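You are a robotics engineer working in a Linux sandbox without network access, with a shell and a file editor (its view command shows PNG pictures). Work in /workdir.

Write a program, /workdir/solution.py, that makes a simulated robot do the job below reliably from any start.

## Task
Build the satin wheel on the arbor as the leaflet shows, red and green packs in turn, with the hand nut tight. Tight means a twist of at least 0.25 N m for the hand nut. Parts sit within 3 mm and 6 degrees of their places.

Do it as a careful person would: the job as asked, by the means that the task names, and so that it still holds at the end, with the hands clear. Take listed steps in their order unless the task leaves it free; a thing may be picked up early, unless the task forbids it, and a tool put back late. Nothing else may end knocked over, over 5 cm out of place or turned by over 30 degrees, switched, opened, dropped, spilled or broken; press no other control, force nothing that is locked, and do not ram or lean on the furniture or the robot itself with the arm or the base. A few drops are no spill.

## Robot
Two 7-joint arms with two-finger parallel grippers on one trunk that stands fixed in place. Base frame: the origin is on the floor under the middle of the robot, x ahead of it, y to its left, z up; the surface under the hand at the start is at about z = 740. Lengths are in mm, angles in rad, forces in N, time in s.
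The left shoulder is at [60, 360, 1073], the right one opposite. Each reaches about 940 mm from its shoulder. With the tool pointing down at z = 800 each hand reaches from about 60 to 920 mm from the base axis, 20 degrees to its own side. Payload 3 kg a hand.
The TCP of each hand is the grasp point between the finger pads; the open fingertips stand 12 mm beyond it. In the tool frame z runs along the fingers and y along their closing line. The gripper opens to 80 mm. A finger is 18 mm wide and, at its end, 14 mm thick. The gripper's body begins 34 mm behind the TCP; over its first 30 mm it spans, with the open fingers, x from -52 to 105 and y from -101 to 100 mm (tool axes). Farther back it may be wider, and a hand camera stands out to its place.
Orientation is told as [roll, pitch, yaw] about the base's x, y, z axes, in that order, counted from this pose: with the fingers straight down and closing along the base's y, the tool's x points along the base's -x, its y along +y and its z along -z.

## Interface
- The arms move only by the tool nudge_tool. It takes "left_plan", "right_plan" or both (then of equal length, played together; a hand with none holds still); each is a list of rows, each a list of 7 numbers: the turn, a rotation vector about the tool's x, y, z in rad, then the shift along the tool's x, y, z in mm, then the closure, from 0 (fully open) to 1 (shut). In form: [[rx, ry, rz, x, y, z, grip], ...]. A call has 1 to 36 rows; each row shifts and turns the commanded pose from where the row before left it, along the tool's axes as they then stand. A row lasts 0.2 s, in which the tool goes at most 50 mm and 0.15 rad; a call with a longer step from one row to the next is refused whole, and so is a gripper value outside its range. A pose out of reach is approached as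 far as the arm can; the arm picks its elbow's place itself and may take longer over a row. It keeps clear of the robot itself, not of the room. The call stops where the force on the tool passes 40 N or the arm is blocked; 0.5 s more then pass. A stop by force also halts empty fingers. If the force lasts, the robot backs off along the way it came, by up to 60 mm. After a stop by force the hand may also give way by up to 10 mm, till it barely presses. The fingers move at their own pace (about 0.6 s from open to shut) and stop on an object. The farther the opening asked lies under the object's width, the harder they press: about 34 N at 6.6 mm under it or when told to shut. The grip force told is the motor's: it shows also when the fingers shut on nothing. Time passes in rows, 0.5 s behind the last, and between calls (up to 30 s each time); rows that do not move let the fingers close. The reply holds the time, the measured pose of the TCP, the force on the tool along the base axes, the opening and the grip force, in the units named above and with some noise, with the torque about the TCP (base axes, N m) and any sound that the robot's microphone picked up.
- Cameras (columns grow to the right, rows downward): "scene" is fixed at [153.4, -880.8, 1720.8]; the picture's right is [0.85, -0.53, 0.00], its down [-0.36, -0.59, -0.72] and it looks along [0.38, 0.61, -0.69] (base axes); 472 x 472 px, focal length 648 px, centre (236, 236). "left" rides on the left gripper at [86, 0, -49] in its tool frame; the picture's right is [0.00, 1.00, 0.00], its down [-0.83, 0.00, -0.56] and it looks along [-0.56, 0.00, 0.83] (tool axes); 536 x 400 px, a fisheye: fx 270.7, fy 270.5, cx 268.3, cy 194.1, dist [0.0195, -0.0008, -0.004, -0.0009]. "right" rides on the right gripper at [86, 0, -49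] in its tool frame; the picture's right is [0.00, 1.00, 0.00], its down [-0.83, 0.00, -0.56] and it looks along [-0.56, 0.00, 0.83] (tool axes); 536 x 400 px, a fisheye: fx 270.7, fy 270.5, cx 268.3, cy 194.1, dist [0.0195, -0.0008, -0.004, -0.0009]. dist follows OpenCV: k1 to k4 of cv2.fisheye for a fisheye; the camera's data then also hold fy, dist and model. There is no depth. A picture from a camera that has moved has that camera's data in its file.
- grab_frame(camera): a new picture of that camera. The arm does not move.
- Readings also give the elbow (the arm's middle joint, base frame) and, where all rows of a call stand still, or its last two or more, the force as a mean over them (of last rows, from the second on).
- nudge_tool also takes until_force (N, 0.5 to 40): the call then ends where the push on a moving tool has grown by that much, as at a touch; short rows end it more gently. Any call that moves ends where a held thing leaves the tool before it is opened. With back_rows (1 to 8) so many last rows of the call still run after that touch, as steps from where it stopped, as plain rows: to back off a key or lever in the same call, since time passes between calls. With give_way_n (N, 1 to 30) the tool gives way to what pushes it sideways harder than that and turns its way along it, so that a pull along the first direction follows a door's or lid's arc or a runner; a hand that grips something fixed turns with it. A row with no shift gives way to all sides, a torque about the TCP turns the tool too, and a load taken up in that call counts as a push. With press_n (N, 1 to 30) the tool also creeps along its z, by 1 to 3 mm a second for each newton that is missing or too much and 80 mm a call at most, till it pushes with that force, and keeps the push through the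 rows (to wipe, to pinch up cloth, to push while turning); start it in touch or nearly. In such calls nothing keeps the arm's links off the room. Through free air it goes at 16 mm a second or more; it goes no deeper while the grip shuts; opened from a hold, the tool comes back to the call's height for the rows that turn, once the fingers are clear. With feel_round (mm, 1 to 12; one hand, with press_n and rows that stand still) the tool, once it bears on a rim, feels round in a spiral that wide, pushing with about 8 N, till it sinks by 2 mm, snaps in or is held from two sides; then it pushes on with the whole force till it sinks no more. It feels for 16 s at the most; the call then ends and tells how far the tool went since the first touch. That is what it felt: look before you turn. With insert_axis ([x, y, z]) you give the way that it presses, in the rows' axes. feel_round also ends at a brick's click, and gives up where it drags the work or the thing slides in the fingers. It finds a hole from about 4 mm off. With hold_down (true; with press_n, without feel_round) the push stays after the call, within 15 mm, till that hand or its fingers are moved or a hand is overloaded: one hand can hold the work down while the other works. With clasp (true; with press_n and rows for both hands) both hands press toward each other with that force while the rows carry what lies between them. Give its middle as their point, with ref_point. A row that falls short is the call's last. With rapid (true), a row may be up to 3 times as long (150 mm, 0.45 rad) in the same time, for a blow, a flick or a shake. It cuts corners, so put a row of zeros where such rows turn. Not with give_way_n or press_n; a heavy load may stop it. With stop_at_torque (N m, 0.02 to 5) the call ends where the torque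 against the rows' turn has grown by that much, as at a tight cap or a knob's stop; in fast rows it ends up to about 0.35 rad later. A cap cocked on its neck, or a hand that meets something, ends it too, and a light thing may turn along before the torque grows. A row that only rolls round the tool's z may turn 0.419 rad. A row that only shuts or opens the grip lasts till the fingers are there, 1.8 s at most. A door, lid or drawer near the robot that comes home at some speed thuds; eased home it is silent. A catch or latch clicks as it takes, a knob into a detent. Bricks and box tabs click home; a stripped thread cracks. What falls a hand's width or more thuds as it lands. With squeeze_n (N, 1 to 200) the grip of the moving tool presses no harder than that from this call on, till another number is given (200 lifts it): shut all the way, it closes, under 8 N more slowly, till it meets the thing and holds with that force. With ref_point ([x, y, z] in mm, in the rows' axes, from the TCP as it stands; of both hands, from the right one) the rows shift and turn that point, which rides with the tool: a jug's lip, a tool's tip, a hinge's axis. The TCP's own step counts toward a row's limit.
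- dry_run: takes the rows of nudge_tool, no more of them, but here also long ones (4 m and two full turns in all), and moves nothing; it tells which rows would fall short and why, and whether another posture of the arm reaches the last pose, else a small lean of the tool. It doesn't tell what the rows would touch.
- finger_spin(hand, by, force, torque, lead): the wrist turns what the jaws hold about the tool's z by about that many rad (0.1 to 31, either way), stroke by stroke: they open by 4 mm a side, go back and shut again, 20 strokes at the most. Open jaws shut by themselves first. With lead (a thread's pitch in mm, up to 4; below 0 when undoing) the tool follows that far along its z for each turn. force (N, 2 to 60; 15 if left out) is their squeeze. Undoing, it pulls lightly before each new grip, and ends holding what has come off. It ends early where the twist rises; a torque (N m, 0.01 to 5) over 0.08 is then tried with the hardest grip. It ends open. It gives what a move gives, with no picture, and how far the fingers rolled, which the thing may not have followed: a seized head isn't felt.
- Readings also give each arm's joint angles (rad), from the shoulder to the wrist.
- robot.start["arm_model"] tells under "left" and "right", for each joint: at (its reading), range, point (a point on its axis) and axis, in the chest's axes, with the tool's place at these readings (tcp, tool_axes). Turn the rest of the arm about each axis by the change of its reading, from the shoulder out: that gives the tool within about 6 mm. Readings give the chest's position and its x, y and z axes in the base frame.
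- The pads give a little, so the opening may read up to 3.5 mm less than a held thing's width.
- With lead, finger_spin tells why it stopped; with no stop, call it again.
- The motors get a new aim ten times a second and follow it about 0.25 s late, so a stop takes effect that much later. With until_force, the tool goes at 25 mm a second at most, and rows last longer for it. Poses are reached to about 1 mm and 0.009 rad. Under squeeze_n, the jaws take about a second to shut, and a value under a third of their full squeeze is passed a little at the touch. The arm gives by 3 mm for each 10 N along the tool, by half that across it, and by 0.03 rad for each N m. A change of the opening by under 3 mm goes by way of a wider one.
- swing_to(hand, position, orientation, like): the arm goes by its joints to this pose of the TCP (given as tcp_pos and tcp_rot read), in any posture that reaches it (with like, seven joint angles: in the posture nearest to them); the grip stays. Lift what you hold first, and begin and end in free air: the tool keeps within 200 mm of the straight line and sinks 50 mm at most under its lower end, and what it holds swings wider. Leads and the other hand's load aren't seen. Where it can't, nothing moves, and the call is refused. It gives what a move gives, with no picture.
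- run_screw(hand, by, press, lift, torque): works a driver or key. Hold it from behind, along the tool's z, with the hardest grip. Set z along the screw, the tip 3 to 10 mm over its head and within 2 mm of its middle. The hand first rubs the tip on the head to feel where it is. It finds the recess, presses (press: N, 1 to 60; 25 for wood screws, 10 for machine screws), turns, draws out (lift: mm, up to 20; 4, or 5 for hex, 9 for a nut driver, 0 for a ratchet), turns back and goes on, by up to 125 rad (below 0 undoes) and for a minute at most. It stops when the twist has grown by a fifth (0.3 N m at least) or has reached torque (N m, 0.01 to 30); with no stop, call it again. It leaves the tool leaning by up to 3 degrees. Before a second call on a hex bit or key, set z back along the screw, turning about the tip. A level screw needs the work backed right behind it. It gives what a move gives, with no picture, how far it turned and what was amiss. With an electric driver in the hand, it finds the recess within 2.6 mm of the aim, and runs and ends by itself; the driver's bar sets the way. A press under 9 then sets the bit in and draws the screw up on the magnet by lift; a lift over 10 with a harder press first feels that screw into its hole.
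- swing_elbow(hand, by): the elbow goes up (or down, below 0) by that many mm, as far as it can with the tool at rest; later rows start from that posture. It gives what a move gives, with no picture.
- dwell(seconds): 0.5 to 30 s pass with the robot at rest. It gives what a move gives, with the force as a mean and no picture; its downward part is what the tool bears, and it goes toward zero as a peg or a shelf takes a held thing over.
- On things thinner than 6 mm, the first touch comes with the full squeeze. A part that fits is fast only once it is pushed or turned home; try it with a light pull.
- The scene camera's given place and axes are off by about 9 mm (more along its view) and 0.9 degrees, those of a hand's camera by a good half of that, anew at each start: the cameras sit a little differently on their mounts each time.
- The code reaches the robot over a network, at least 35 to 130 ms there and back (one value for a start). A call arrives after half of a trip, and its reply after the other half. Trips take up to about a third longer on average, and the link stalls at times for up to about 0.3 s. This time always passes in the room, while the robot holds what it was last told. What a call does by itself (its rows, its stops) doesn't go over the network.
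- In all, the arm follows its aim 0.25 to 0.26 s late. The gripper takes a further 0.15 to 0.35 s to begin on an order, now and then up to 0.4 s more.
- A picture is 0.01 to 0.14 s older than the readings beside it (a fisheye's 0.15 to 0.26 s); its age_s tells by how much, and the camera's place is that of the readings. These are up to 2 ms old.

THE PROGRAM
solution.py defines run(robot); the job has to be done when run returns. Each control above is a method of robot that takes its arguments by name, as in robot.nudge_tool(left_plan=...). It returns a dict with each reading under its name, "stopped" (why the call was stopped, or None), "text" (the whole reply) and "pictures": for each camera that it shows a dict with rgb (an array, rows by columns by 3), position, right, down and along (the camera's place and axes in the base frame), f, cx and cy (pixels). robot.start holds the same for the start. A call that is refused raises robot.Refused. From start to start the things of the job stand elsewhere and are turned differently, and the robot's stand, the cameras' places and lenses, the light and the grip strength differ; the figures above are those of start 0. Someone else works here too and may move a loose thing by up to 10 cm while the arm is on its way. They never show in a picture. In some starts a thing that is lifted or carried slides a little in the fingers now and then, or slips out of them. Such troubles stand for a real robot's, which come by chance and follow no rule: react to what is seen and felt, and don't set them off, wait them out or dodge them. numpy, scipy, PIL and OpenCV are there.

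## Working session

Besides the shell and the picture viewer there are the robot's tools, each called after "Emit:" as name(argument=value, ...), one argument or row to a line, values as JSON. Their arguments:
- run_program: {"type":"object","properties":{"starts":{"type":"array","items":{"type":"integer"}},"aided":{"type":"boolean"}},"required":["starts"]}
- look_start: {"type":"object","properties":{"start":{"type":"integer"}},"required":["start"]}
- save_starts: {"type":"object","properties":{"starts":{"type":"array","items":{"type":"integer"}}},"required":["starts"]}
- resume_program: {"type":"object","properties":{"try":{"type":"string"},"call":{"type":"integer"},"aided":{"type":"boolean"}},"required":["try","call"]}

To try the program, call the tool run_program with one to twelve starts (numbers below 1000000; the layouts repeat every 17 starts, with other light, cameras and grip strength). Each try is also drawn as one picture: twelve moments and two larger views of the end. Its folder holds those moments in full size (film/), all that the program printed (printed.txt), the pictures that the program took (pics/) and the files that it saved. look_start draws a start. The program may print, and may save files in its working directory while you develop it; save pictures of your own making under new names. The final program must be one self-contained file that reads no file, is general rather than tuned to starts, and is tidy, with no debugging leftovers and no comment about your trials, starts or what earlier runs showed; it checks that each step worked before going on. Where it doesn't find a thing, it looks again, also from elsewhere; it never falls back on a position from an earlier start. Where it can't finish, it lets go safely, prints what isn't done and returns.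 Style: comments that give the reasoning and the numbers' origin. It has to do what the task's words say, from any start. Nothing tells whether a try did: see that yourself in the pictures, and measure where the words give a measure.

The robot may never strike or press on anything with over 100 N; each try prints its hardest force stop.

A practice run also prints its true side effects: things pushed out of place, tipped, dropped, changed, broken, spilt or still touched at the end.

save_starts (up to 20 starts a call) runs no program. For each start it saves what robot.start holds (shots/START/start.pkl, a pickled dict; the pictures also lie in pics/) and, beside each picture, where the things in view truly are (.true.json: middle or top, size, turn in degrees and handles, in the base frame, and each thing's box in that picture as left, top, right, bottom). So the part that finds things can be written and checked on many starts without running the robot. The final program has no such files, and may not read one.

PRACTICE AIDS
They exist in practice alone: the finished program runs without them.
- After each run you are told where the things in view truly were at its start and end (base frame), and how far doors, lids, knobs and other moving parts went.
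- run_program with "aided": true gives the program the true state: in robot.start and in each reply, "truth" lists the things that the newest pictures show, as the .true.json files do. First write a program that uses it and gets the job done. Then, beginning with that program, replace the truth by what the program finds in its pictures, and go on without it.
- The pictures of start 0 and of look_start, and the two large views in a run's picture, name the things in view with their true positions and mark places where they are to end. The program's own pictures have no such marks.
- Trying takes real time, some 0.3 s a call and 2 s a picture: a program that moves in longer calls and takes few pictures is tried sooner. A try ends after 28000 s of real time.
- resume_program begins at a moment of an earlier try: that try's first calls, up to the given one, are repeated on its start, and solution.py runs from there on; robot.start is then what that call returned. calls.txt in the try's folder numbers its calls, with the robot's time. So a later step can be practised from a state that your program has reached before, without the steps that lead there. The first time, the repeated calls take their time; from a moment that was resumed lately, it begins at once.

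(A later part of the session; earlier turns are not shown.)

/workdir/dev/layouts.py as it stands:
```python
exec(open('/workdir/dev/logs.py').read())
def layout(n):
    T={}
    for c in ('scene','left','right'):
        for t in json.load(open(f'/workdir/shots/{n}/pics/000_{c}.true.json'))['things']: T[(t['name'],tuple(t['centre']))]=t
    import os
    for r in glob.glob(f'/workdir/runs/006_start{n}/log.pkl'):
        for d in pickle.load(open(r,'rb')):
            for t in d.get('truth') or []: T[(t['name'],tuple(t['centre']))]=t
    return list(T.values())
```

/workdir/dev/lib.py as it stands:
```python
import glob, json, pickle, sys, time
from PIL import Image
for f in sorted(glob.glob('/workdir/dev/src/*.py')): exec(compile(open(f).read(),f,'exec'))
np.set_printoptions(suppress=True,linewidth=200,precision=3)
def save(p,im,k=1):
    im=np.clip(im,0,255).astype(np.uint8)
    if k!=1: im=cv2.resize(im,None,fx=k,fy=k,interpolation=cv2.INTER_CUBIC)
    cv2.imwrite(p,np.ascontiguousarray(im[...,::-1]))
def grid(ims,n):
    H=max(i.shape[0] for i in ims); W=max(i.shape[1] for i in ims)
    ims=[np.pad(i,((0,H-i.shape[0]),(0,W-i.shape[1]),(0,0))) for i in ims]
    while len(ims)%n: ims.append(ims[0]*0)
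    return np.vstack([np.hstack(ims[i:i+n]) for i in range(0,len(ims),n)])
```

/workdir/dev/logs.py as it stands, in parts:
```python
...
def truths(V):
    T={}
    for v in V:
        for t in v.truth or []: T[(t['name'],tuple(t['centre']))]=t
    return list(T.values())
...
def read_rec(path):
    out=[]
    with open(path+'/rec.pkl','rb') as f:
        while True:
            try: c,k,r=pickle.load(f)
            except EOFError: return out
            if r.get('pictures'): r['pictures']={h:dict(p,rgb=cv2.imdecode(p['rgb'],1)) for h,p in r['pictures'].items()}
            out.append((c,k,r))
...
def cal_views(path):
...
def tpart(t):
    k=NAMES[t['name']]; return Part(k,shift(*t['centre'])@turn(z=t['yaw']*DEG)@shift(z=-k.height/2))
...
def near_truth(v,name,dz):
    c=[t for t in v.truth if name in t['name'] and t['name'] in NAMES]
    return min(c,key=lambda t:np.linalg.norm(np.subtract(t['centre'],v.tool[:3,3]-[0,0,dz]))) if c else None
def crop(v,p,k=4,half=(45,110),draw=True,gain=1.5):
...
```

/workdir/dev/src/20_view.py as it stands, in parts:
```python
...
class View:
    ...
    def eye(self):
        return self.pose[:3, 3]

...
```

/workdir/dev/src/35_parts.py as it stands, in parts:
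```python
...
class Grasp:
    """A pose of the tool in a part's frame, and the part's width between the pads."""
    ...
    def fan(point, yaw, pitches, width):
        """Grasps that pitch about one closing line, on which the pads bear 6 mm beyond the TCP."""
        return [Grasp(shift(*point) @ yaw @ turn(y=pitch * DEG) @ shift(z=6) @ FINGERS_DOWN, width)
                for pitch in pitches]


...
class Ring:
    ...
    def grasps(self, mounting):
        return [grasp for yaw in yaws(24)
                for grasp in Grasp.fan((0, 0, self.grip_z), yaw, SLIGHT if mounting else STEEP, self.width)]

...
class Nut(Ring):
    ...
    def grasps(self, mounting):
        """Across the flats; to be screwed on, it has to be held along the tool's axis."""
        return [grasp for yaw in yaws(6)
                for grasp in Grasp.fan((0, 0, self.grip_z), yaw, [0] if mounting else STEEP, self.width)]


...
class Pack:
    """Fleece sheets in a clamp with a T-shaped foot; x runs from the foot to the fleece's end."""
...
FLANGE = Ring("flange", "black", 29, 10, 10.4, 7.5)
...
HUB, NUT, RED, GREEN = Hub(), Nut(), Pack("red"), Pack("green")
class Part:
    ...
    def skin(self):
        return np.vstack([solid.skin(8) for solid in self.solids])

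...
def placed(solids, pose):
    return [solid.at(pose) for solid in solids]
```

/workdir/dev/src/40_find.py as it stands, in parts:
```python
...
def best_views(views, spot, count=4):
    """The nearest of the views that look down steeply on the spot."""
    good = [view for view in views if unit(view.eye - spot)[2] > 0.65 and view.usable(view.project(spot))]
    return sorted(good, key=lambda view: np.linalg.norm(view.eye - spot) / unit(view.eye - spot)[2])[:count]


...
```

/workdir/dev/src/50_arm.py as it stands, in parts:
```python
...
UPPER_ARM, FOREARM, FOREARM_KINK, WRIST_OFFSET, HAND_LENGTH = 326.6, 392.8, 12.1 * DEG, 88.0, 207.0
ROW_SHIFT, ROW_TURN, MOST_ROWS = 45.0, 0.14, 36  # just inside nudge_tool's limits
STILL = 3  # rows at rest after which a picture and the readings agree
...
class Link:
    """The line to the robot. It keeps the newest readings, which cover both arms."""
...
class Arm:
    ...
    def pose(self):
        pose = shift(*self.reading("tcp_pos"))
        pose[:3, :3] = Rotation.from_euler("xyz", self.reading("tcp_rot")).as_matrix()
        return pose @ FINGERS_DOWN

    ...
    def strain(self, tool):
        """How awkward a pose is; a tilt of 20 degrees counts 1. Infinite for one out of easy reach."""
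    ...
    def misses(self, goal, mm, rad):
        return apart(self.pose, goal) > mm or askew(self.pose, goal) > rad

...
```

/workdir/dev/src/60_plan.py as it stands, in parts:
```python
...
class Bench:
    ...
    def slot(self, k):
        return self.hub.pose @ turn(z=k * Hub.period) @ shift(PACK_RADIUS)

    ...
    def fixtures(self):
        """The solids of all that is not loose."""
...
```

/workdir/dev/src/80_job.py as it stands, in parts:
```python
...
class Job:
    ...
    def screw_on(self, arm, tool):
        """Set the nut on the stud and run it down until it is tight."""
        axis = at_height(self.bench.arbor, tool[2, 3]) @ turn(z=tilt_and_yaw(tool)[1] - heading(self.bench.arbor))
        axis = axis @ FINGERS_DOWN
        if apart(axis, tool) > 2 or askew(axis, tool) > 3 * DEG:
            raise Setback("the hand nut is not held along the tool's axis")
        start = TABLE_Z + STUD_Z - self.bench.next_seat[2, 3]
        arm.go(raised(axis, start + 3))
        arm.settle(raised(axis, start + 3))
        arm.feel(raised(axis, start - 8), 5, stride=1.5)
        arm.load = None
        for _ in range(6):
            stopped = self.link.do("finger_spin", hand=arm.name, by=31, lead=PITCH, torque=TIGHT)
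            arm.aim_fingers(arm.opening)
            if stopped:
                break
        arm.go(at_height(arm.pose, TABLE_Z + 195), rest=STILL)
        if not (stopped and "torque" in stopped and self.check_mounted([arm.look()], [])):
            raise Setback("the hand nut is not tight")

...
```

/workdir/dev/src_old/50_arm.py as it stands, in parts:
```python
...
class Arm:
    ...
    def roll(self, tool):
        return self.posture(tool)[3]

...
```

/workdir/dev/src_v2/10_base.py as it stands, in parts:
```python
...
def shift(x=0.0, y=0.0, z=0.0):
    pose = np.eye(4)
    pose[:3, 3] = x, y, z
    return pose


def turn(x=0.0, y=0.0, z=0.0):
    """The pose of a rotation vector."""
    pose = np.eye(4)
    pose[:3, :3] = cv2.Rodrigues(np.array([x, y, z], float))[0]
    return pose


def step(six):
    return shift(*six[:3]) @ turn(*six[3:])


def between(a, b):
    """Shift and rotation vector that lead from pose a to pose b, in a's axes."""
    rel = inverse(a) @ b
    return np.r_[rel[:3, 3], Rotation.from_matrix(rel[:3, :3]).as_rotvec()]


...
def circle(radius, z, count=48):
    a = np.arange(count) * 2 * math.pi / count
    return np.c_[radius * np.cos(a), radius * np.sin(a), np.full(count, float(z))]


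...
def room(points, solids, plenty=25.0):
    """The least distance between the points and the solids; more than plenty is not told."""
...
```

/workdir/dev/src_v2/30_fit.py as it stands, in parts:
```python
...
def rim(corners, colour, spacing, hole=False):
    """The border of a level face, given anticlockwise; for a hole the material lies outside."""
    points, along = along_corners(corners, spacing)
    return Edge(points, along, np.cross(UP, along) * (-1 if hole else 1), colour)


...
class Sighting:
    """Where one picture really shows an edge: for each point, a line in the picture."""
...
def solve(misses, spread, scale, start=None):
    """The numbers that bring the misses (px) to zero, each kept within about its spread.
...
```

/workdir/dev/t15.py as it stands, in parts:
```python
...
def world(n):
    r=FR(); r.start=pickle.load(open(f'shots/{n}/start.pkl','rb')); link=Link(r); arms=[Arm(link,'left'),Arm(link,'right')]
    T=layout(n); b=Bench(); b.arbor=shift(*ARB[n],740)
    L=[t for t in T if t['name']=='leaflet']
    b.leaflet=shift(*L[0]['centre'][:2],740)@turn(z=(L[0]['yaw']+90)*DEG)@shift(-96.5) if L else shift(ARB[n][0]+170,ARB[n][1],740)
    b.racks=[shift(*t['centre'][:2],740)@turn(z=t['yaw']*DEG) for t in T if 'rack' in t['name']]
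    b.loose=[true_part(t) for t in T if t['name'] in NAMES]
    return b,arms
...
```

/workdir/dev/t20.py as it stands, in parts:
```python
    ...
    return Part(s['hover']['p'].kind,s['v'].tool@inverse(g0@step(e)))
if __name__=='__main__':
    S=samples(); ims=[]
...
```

View /workdir/viz/a.png

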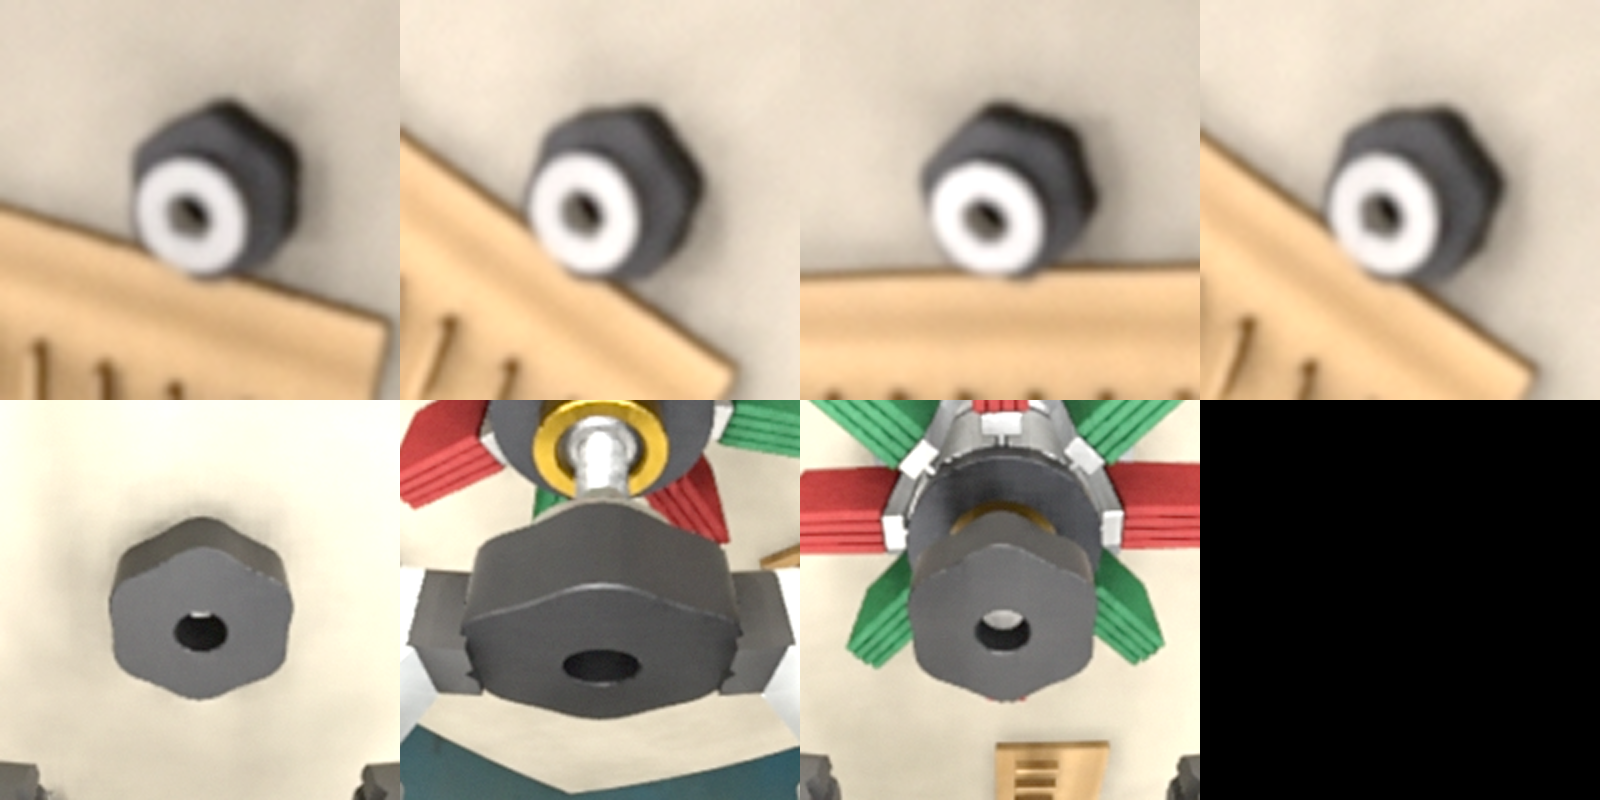

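```bash
cd /workdir; grep -E "^(PLAN|TURN|SETB)" runs/011_start1/debug.txt | cut -c1-130 | head -12; cat > dev/t28.py <<'E'
__name__='x'; exec(open('dev/t15.py').read())
b,arms=world(1); b.rings=[Part(FLANGE,b.next_seat)]; b.rings.append(Part(HUB,b.next_seat)); b.hub=b.rings[-1]
for k in range(8):
    o=[]
    for g in RED.grasps(True):
        t=b.slot(k)@g.pose; others=[s for j in range(8) if j!=k for s in placed(Pack.solids,b.slot(j))]
        o.append('/'.join('%.1f'%a.strain(t) for a in arms)+':%.1f'%room(arms[0].skin(t,23),others+b.fixtures()))
    print(k,o)
for x in(6,8,10):
  for z in(28,30):
    t=b.slot(4)@Grasp.fan((x,0,z),np.eye(4),[0],16)[0].pose; print(x,z,[round(room(arms[0].skin(t,w),[s for j in range(8) if j!=4 for s in placed(Pack.solids,b.slot(j))]),1) for w in(16,20,23)])
V,arms,P,out=cal_views('runs/011_start5'); W=[v for v in V if v.n>860]
T=[t for t in truths(W) if 'nut' in t['name']][0]; pose=shift(*T['centre'])@turn(x=math.pi)@shift(z=-13); B=best_views(W,pose[:3,3],12)
for r in(13,14,14.5,15,16):
    q=pose
    for it in range(4):
        S=[Sighting(v,q,rim(circle(r,0),None,2),[],3) for v in B]; q=q@step(np.r_[solve(lambda x:np.concatenate([s.misses(q@shift(*x)) for s in S]),np.array([2,2,2.]),0.5),0,0,0])
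    print(r,q[:3,3],np.median(np.concatenate([s.misses(q) for s in S])))
E
python3 dev/t28.py
```

```text
PLAN flange [610. 100. 745.] left mount [770.  30. 785.] slot None w 58 74 tilt 0 0
PLAN hub [806. 157. 760.] left mount [770.  30. 795.] slot None w 58 74 tilt 0 0
PLAN red pack [672.  11. 759.] left restage [450.   0. 740.] slot None w 60.0 76.0 tilt 2 2
PLAN red pack [611. 191. 759.] left mount [722.  29. 795.] slot 4 w 16.0 32.0 tilt 0 0
SETBACK the red pack has slid too far to be put on ['run', 'run', 'build', 'advance', 'mount']
PLAN brass collar [725. 141. 746.] left restage [ 450. -120.  740.] slot None w 32 48 tilt 0 0
PLAN red pack [610. 191. 759.] left mount [722.  29. 795.] slot 4 w 16.0 32.0 tilt 0 0
TURN 90.0
SETBACK no pack can be reached to turn the wheel by ['run', 'build', 'advance', '_t', 'turn_wheel']
TURN 90.0
SETBACK no pack can be reached to turn the wheel by ['run', 'build', 'advance', '_t', 'turn_wheel']
TURN 90.0
0 ['1.3/1.7:-4.2', '1.1/inf:-0.4', 'inf/inf:2.2', 'inf/inf:4.8', 'inf/inf:4.7']
1 ['1.7/1.6:-4.2', '1.2/inf:-0.4', 'inf/inf:2.2', 'inf/inf:4.8', 'inf/inf:4.7']
2 ['inf/1.7:-4.2', 'inf/inf:-0.4', 'inf/inf:2.2', 'inf/inf:4.8', '1.6/inf:4.7']
3 ['inf/inf:-4.2', 'inf/inf:-0.4', 'inf/0.4:2.2', 'inf/0.9:4.8', 'inf/1.5:4.7']
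4 ['inf/inf:-4.2', '1.0/inf:-0.4', '0.2/0.2:2.2', '0.8/0.8:4.8', '1.4/1.4:4.7']
5 ['1.7/inf:-4.2', '0.9/inf:-0.4', '0.1/inf:2.2', '0.6/inf:4.8', '1.2/inf:4.7']
6 ['1.4/inf:-4.2', '0.9/inf:-0.4', 'inf/inf:2.2', 'inf/inf:4.8', 'inf/inf:4.7']
7 ['1.2/inf:-4.2', '1.0/inf:-0.4', 'inf/inf:2.2', 'inf/inf:4.8', 'inf/inf:4.7']
6 28 [np.float64(3.9), np.float64(2.8), np.float64(2.2)]
6 30 [np.float64(5.2), np.float64(4.5), np.float64(4.1)]
8 28 [np.float64(5.2), np.float64(3.9), np.float64(3.1)]
8 30 [np.float64(6.2), np.float64(5.2), np.float64(4.6)]
10 28 [np.float64(6.5), np.float64(5.2), np.float64(4.2)]
10 30 [np.float64(7.4), np.float64(6.2), np.float64(5.5)]
13 [ 570.042 -239.468  764.882] -1.0876350223745135
14 [ 569.646 -241.045  764.118] -0.6826334633972166
14.5 [ 569.236 -241.227  764.36 ] -0.377771184772854
15 [ 569.137 -241.301  764.444] -0.039446400863184294
16 [ 569.291 -241.083  764.338] 0.6352450365168849
```

```bash
cd /workdir; grep -E "^(64[3-9]|650) " runs/011_start10/debug.txt | sed 's/"[a-z]* joints allow[^"]*"//' | cut -c1-420; for r in 1 5 10 12; do echo $r $(grep -c feel_round runs/011_start$r/debug.txt) $(grep -c "dry " runs/011_start$r/debug.txt); done; grep "fit check_load" runs/011_start5/debug.txt | awk '{print $3,$4,$5}' | tr '\n' ';' | cut -c1-900
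```

```text
643 nudge r 1005.5 19 [671.5, 29.2, 913.4] [0.005, 0.004, 1.053] F [0.7, -0.7, -0.9] w 41.3  []
644 nudge r 1006.9 4 [670.1, 28.6, 909.3] [0.005, 0.003, 1.043] F [-1.1, 0.6, -1.4] w 41.3  []
645 look right
646 nudge r 1007.8 1 [669.9, 29.6, 900.4] [-0.007, -0.002, 1.051] F [0.0, 0.1, -0.4] w 41.3  []
647 nudge r 1009.9 8 [669.8, 29.9, 890.3] [-0.002, 0.002, 1.053] F [-5.1, -0.5, 1.5] w 41.3 {'until_force': 5} [, "stopped in row 7 (right hand): the force on the tool changed by as much as was asked; the commanded pose now lies on the row's line, as far along as the tool got"]
648 finge r 1077.2 0 [670.0, 30.4, 884.9] [-0.003, 0.003, -1.565] F [0.4, -0.1, -0.1] w 63.2 {'hand': 'right', 'by': 31, 'lead': 1.75, 'torque': 0.4} ['fingers rolled: 18.326', 'strokes: 7']
649 finge r 1142.5 0 [669.9, 30.1, 880.2] [0.014, 0.0, -1.566] F [1.3, -0.3, -0.1] w 63.5 {'hand': 'right', 'by': 31, 'lead': 1.75, 'torque': 0.4} ['fingers rolled: 15.708', 'strokes: 6']
650 finge r 1180.0 0 [670.0, 30.1, 879.5] [-0.004, 0.003, 1.563] F [-0.2, 0.6, 0.0] w 62.8 {'hand': 'right', 'by': 31, 'lead': 1.75, 'torque': 0.4} ['fingers rolled: 4.102', 'strokes: 4', 'stopped: the twist at the wrist rose to the torque asked for']
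1 0 0
5 0 0
10 1 0
12 0 0
flange 0.86 moved;hub 0.53 moved;hub 0.65 moved;hub 0.6 moved;hub 0.56 moved;hub 0.59 moved;hub 0.53 moved;hub 0.98 moved;red pack 0.93;red pack 1.0;red pack 0.66;red pack 0.58;red pack 0.53;red pack 0.6;red pack 0.19;red pack 0.0;red pack 0.17;red pack 0.56;red pack 0.17;red pack 0.64;red pack 0.07;red pack 0.0;red pack 0.0;red pack 0.06;red pack 0.0;red pack 0.07;red pack 1.0;red pack 0.97;red pack 0.0;red pack 0.0;red pack 0.0;red pack 0.0;red pack 0.45;red pack 0.0;red pack 0.0;red pack 0.35;red pack 0.76;red pack 0.35;red pack 0.61;red pack 0.97;red pack 0.97;red pack 0.83;red pack 0.0;red pack 1.0;red pack 1.0;green pack 0.93;green pack 0.9;green pack 0.83;green pack 0.83;green pack 0.87;green pack 0.87;green pack 0.0;green pack 0.84;green pack 0.17;green pack 0.64;green pack 0.25;green pack 0.56;green pack 0.8;green pack 0.84;green pack 0.84;green pack 0.62;green pack 0.17;green p
```

```bash
cd /workdir; cat > dev/cl.py <<'E'
import sys,re
# best check_load fit per look
for run in sys.argv[1:]:
    cur=[]; n=0
    def flush():
        if len(cur)>1:
            b=max(cur,key=lambda l:float(re.search(r' (\d\.\d+) moved',l).group(1))); print(run[-7:],n,len(cur),'kept',re.search(r' (\d\.\d+) moved',cur[0]).group(1),re.sub(r'moved \[[^]]*\]','',b.strip()[15:]).replace('  ',' '))
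        cur.clear()
    for l in open(f'/workdir/runs/{run}/debug.txt'):
        if 'fit check_load' in l: cur.append(l)
        else:
            flush(); w=l.split()
            if len(w)>1 and w[1]=='look': n=w[0]
E
python3 dev/cl.py 011_start5 011_start10 011_start1 011_start12; grep -B4 -A3 feel_round runs/011_start10/debug.txt | sed 's/"[a-z]* joints allow[^"]*"//' | cut -c1-300
```

```text
_start5 111 7 kept 0.53 hub 0.98 [669.2 31. 901.8] yaw -89.7 lean 0.3 ERR [ 0.2 0. -0.2] dyaw 0.3 tilt 0
_start5 155 16 kept 0.66 red pack 0.66 [465.9 172.5 790.7] yaw 24.0 lean 0.4 ERR [-1.1 -0.5 -0.3] dyaw 0.0 tilt 0
_start5 303 12 kept 0.0 red pack 0.97 [669.7 77.9 872.9] yaw 90.0 lean 0.7 ERR [-0.3 -1.1 -0.1] dyaw -0.0 tilt 1
_start5 394 2 kept 0.0 red pack 1.0 [719.3 29.1 881.7] yaw 0.0 lean 0.5 ERR [-0.7 0.1 -0.3] dyaw 0.0 tilt 0
_start5 701 16 kept 0.0 green pack 0.84 [704.9 63. 885.1] yaw 44.8 lean 1.9 ERR [-1.1 -0.  0.1] dyaw -0.2 tilt 1
_start5 717 16 kept 0.44 green pack 0.85 [447.9 87.9 790.7] yaw -29.4 lean 8.3 ERR [-2.1 -1.1 1.7] dyaw 1.6 tilt 0
start10 599 16 kept 0.75 flange 0.8 [670.9 30.8 892.1] yaw 0.1 lean 0.6 ERR [-0.1 1.8 -0.9] dyaw 0.0 tilt 0
_start1 138 16 kept 0.38 red pack 0.9 [449.4  2. 787.4] yaw -30.5 lean 12.7 ERR [ 0.4 2. -0.6] dyaw -0.5 tilt 0
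603 nudge r 943.8 2 [669.6, 32.1, 874.1] [0.0, -0.012, 1.578] F [-1.1, -1.0, -1.4] w 57.5  []
604 nudge r 945.0 2 [669.3, 32.4, 873.3] [0.002, -0.004, 1.572] F [-0.3, 0.2, -1.0] w 57.5  []
605 nudge r 945.9 2 [670.2, 31.2, 874.2] [0.002, -0.004, 1.572] F [0.3, 0.0, -2.1] w 57.5  []
606 nudge r 947.7 6 [670.6, 32.2, 868.2] [-0.005, -0.009, 1.572] F [-1.6, -1.4, 1.5] w 57.5 {'until_force': 8} []
607 nudge r 956.0 2 [669.4, 32.0, 850.0] [-0.007, -0.021, 1.567] F [0.9, 1.2, -2.4] w 57.5 {'press_n': 10, 'feel_round': 3, 'insert_axis': [0.008999878500492072, 0.004999776668903322, 0.9999470008056615]} [, 'the right tool went since the first touch: [-0.7, -0.2, -0.9]', 'stopped in row 2 (right ha
608 nudge r 957.2 1 [669.4, 32.1, 850.2] [-0.007, -0.021, 1.567] F [-0.3, -0.4, 0.2] w 64.8  []
609 nudge r 958.8 5 [669.6, 33.0, 911.9] [-0.007, -0.021, 1.567] F [0.4, 0.5, 0.4] w 64.8  []
610 nudge r 960.1 4 [669.0, 32.3, 916.0] [-0.007, -0.021, 1.567] F [0.3, 0.3, -0.5] w 64.8  []
```

```bash
cd /workdir; grep -A3 "^599 look" runs/011_start10/debug.txt | cut -c1-200; grep -B1 -A8 "^590 look\|^59[1-4] look" runs/011_start10/debug.txt | sed 's/"[a-z]* joints allow[^"]*"//'| cut -c1-170 | head -9; cat > dev/t29.py <<'E'
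exec(open('dev/logs.py').read())
ims=[]
for run,n,name,half in(('011_start1',138,'red',(110,110)),('011_start10',599,'flange',(110,110)),('011_start5',155,'red',(45,110)),('011_start5',717,'green',(45,110))):
    V,arms,P,out=cal_views('runs/'+run); v={v.n:v for v in V}[n]; t=near_truth(v,name,10); print(t,v.tool[:3,3]); ims.append(crop(v,tpart(t),k=3,half=half))
save('viz/a.png',np.hstack(ims))
E
python3 dev/t29.py
```

```text
599 look right
   fit check_load flange 0.75 moved [-0.   0.3  0.  -0.5 -0.  -0. ] [670.7  29.8 892.8] yaw 0.1 lean 0.4 ERR [-0.3  0.8 -0.2] dyaw 0.0 tilt 0
   fit check_load flange 0.76 moved [ 0.   0.6 -0.1 -0.4  0.1  0. ] [670.8  30.  892.7] yaw 0.1 lean 0.3 ERR [-0.2  1.  -0.3] dyaw 0.0 tilt 0
   fit check_load flange 0.76 moved [ 0.1  3.  -0.1  8.1  0.1  0. ] [670.8  30.  892.7] yaw 0.1 lean 0.3 ERR [-0.2  1.  -0.3] dyaw 0.0 tilt 0
590 nudge r 927.4 4 [625.1, -89.9, 812.8] [0.002, 0.0, 1.658] F [0.2, 0.4, -0.5] w 68.0  []
591 look right
   fit take flange 1.0 moved [-0.1 -0.4  0.  -0.   0.  -0.4] [625.8 -89.7 745. ] yaw 4.7 lean 0.0 ERR [-0.2 -0.7 -0. ] dyaw 0.0 tilt 0
592 nudge r 930.5 12 [625.2, -87.5, 756.2] [0.002, 0.0, 1.66] F [0.4, 0.1, 0.6] w 68.0 {'until_force': 10} []
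593 nudge r 932.2 1 [625.1, -87.2, 755.9] [0.002, 0.0, 1.658] F [-0.5, 0.1, 0.7] w 57.5  []
594 nudge r 933.4 3 [625.3, -90.1, 785.7] [0.002, 0.0, 1.651] F [0.2, -0.4, -1.8] w 57.5  []
595 nudge r 934.2 1 [626.2, -89.6, 782.3] [-0.004, -0.005, 1.649] F [0.2, -1.0, -1.9] w 57.5  []
597 nudge r 937.5 13 [668.0, 32.3, 901.0] [0.0, 0.007, 1.58] F [0.0, -0.4, -1.6] w 57.5  []
598 nudge r 938.9 4 [670.7, 31.6, 904.0] [-0.002, -0.002, 1.572] F [-1.2, 0.6, -1.3] w 57.5  []
{'name': 'red fleece pack', 'centre': [449.0, 0.0, 788.0], 'size': [60.0, 16.0, 39.0], 'yaw': -30.0, 'tilt': 0, 'foot_top_z': [768.0, 808.0]} [449.5   0.6 782.8]
{'name': 'wheel flange', 'centre': [671.0, 29.0, 893.0], 'size': [58.0, 58.0, 10.0], 'yaw': -112.0, 'tilt': 0, 'foot_top_z': [888.0, 898.0]} [670.7  31.6 904. ]
{'name': 'red fleece pack', 'centre': [467.0, 173.0, 791.0], 'size': [60.0, 16.0, 39.0], 'yaw': 24.0, 'tilt': 0, 'foot_top_z': [771.0, 810.0]} [471.1 174.7 804.2]
{'name': 'green fleece pack', 'centre': [450.0, 89.0, 789.0], 'size': [60.0, 16.0, 39.0], 'yaw': -31.0, 'tilt': 0, 'foot_top_z': [769.0, 809.0]} [449.7  89.  783.1]
```

View /workdir/viz/a.png

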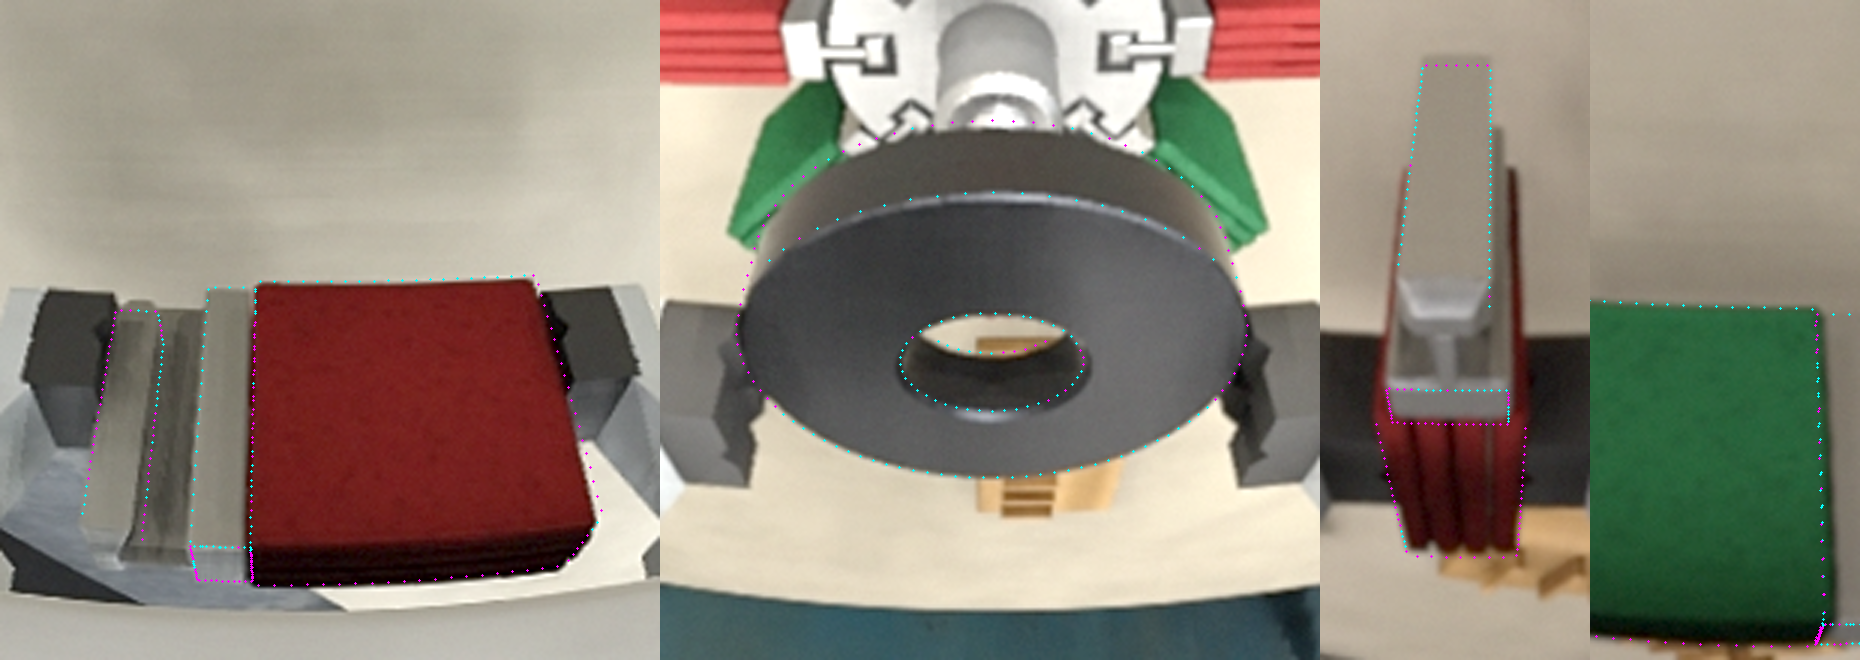

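```bash
cd /workdir; cat > dev/t30.py <<'E'
exec(open('dev/logs.py').read())
def series(run,h):
    L=read_rec('runs/'+run); R=type('R',(),dict(start=L[0][2],Refused=Exception))(); link=Link(R); a=Arm(link,h); C=a.pose; out=[]
    for n,(c,k,r) in enumerate(L):
        if c not in('nudge_tool','finger_spin'): continue
        q0=np.array(link.readings[h+'_joint angles']); link.readings=r
        if h+'_plan' not in k: continue
        if r['stopped']: out.append(None); C=a.pose; continue
        C0=C
        for row in k[h+'_plan']: C=C@step(np.roll(row[:6],3))
        out.append((n,C[:3,3]-C0[:3,3],a.pose[:3,3]-C[:3,3],C[:3,:3]@between(C,a.pose)[3:],len(k[h+'_plan']),np.array(r[h+'_joint angles'])-q0))
    return out
if __name__=='__main__':
  for run,h in(('011_start10','right'),('011_start10','left'),('011_start5','left'),('011_start5','right'),('011_start1','left'),('011_start12','left')):
    S=series(run,h); S=S[:S.index(None)] if None in S else S
    E=np.array([s[2] for s in S]); A=np.array([s[3] for s in S]); print(run,h,len(S),'mean',E.mean(0).round(2),'sd',E.std(0).round(2),'ang',A.std(0).round(4),'lag1',[round(np.corrcoef(E[1:,i],E[:-1,i])[0,1],2) for i in range(3)])
  S=series('011_start10','right')
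  for s in S:
    if s and 588<s[0]<607: print(s[0],s[4],s[1].round(1),s[2].round(1),(s[3]*1000).round(),np.sign(s[5]).astype(int))
E
python3 dev/t30.py
```

```text
011_start10 right 187 mean [-1.38 -0.19 -0.33] sd [1.5  1.24 1.17] ang [0.003 0.003 0.003] lag1 [np.float64(0.67), np.float64(0.61), np.float64(0.64)]
011_start10 left 140 mean [-0.23  0.89 -0.89] sd [1.05 1.19 1.12] ang [0.003 0.003 0.002] lag1 [np.float64(0.45), np.float64(0.48), np.float64(0.41)]
011_start5 left 314 mean [-1.17 -0.17 -1.46] sd [2.03 1.28 1.2 ] ang [0.003 0.003 0.004] lag1 [np.float64(0.73), np.float64(0.68), np.float64(0.82)]
011_start5 right 105 mean [-0.63 -0.95  0.33] sd [0.77 0.67 0.74] ang [0.003 0.003 0.002] lag1 [np.float64(0.57), np.float64(0.59), np.float64(0.39)]
011_start1 left 53 mean [ 0.25 -0.39 -0.01] sd [0.86 0.91 1.02] ang [0.002 0.002 0.003] lag1 [np.float64(0.48), np.float64(0.58), np.float64(0.63)]
011_start12 left 60 mean [-0.46  0.45  0.28] sd [1.22 0.71 0.91] ang [0.003 0.003 0.003] lag1 [np.float64(0.6), np.float64(0.35), np.float64(0.52)]
589 26 [ -85.   -81.7 -100.4] [-0.5 -2.  -2.6] [-1. -4.  3.] [ 1  1  1  1  1 -1 -1]
590 4 [0.8 0.5 2.9] [-1.2 -2.6 -3.3] [-1. -2.  2.] [ 0  1 -1  0 -1  1  1]
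592 12 [  0.5   0.3 -59.3] [-1.7 -0.5 -0.6] [-2. -0.  9.] [-1 -1  1 -1  1 -1 -1]
593 1 [0. 0. 0.] [-1.8 -0.2 -0.9] [-2. -0.  7.] [ 0  0  1  0  1 -1  1]
594 3 [ 0.7 -2.5 27.6] [-2.2 -0.5  1.3] [-2.  2.  6.] [ 1  1 -1  1 -1  1  1]
595 1 [ 0.5  0.4 -2.2] [-1.8 -0.4  0.1] [ 4. -2.  3.] [-1 -1  1 -1  1 -1 -1]
597 13 [ 44.3 122.1 120.4] [-4.3 -0.6 -1.5] [-3. -2.  7.] [-1  1 -1 -1 -1  1  1]
598 4 [ 2.  -0.2  2.2] [-3.6 -1.1 -0.7] [-1. -4.  4.] [-1  1  0 -1  1  1  1]
600 1 [-0.7  0.1 -0.8] [-2.6 -1.2 -1.5] [-1.  1.  0.] [-1  1  1 -1  1  1 -1]
601 6 [ -0.9   0.1 -28.2] [-2.3 -2.  -1.1] [-4. -4.  3.] [ 1 -1  1  1  1 -1 -1]
602 2 [-0.3  0.8 -0.4] [-1.9 -1.  -0.7] [-1. -4.  6.] [-1  1  1 -1  1  1  1]
603 2 [-0.4 -0.9 -0.4] [-2.2 -0.6 -0.8] [ 3. -4.  8.] [ 1  1  0  1  1 -1 -1]
604 2 [ 0.4 -0.4  0.1] [-2.9  0.1 -1.6] [-1. -2.  5.] [ 0 -1  0 -1 -1  1  1]
605 2 [ 0.7 -0.7  0.9] [-2.6 -0.3 -1.6] [-6.  0.  2.] [-1  1 -1 -1 -1  0 -1]
606 6 [-0.2  0.5 -8. ] [-2.   0.2  0.4] [-5. -5. -2.] [ 1 -1  1  1  1 -1 -1]
```

```bash
cd /workdir; cat > dev/t31.py <<'E'
__name__='x'; exec(open('dev/t30.py').read())
R={}
for run in('011_start10','011_start5','011_start1','011_start12'):
  for h in('left','right'):
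    S=series(run,h)
    for a,b in zip(S,S[1:]):
        if a and b:
            d=np.linalg.norm(b[1]); k=0 if d<0.01 else 1 if d<2 else 2 if d<5 else 3 if d<12 else 4 if d<70 else 5
            R.setdefault((run[4:],k),[]).append(b[2]-a[2])
for run in('start10','start5','start1','start12'): print(run,[(k,len(R[run,k]),round(float(np.sqrt(np.mean(np.square(R[run,k])))),2)) for k in range(6) if (run,k) in R])
E
python3 dev/t31.py
```

```text
start10 [(0, 31, 0.3), (1, 78, 0.94), (2, 184, 0.75), (3, 24, 0.79), (4, 74, 1.01), (5, 219, 34.05)]
start5 [(0, 38, 0.28), (1, 85, 0.63), (2, 64, 0.43), (3, 14, 0.42), (4, 86, 0.61), (5, 296, 1.23)]
start1 [(0, 10, 0.27), (1, 39, 0.88), (2, 79, 0.5), (3, 4, 0.37), (4, 30, 0.87), (5, 151, 1.96)]
start12 [(0, 12, 0.32), (1, 41, 0.75), (2, 71, 0.58), (3, 6, 0.6), (4, 35, 0.75), (5, 142, 1.26)]
```

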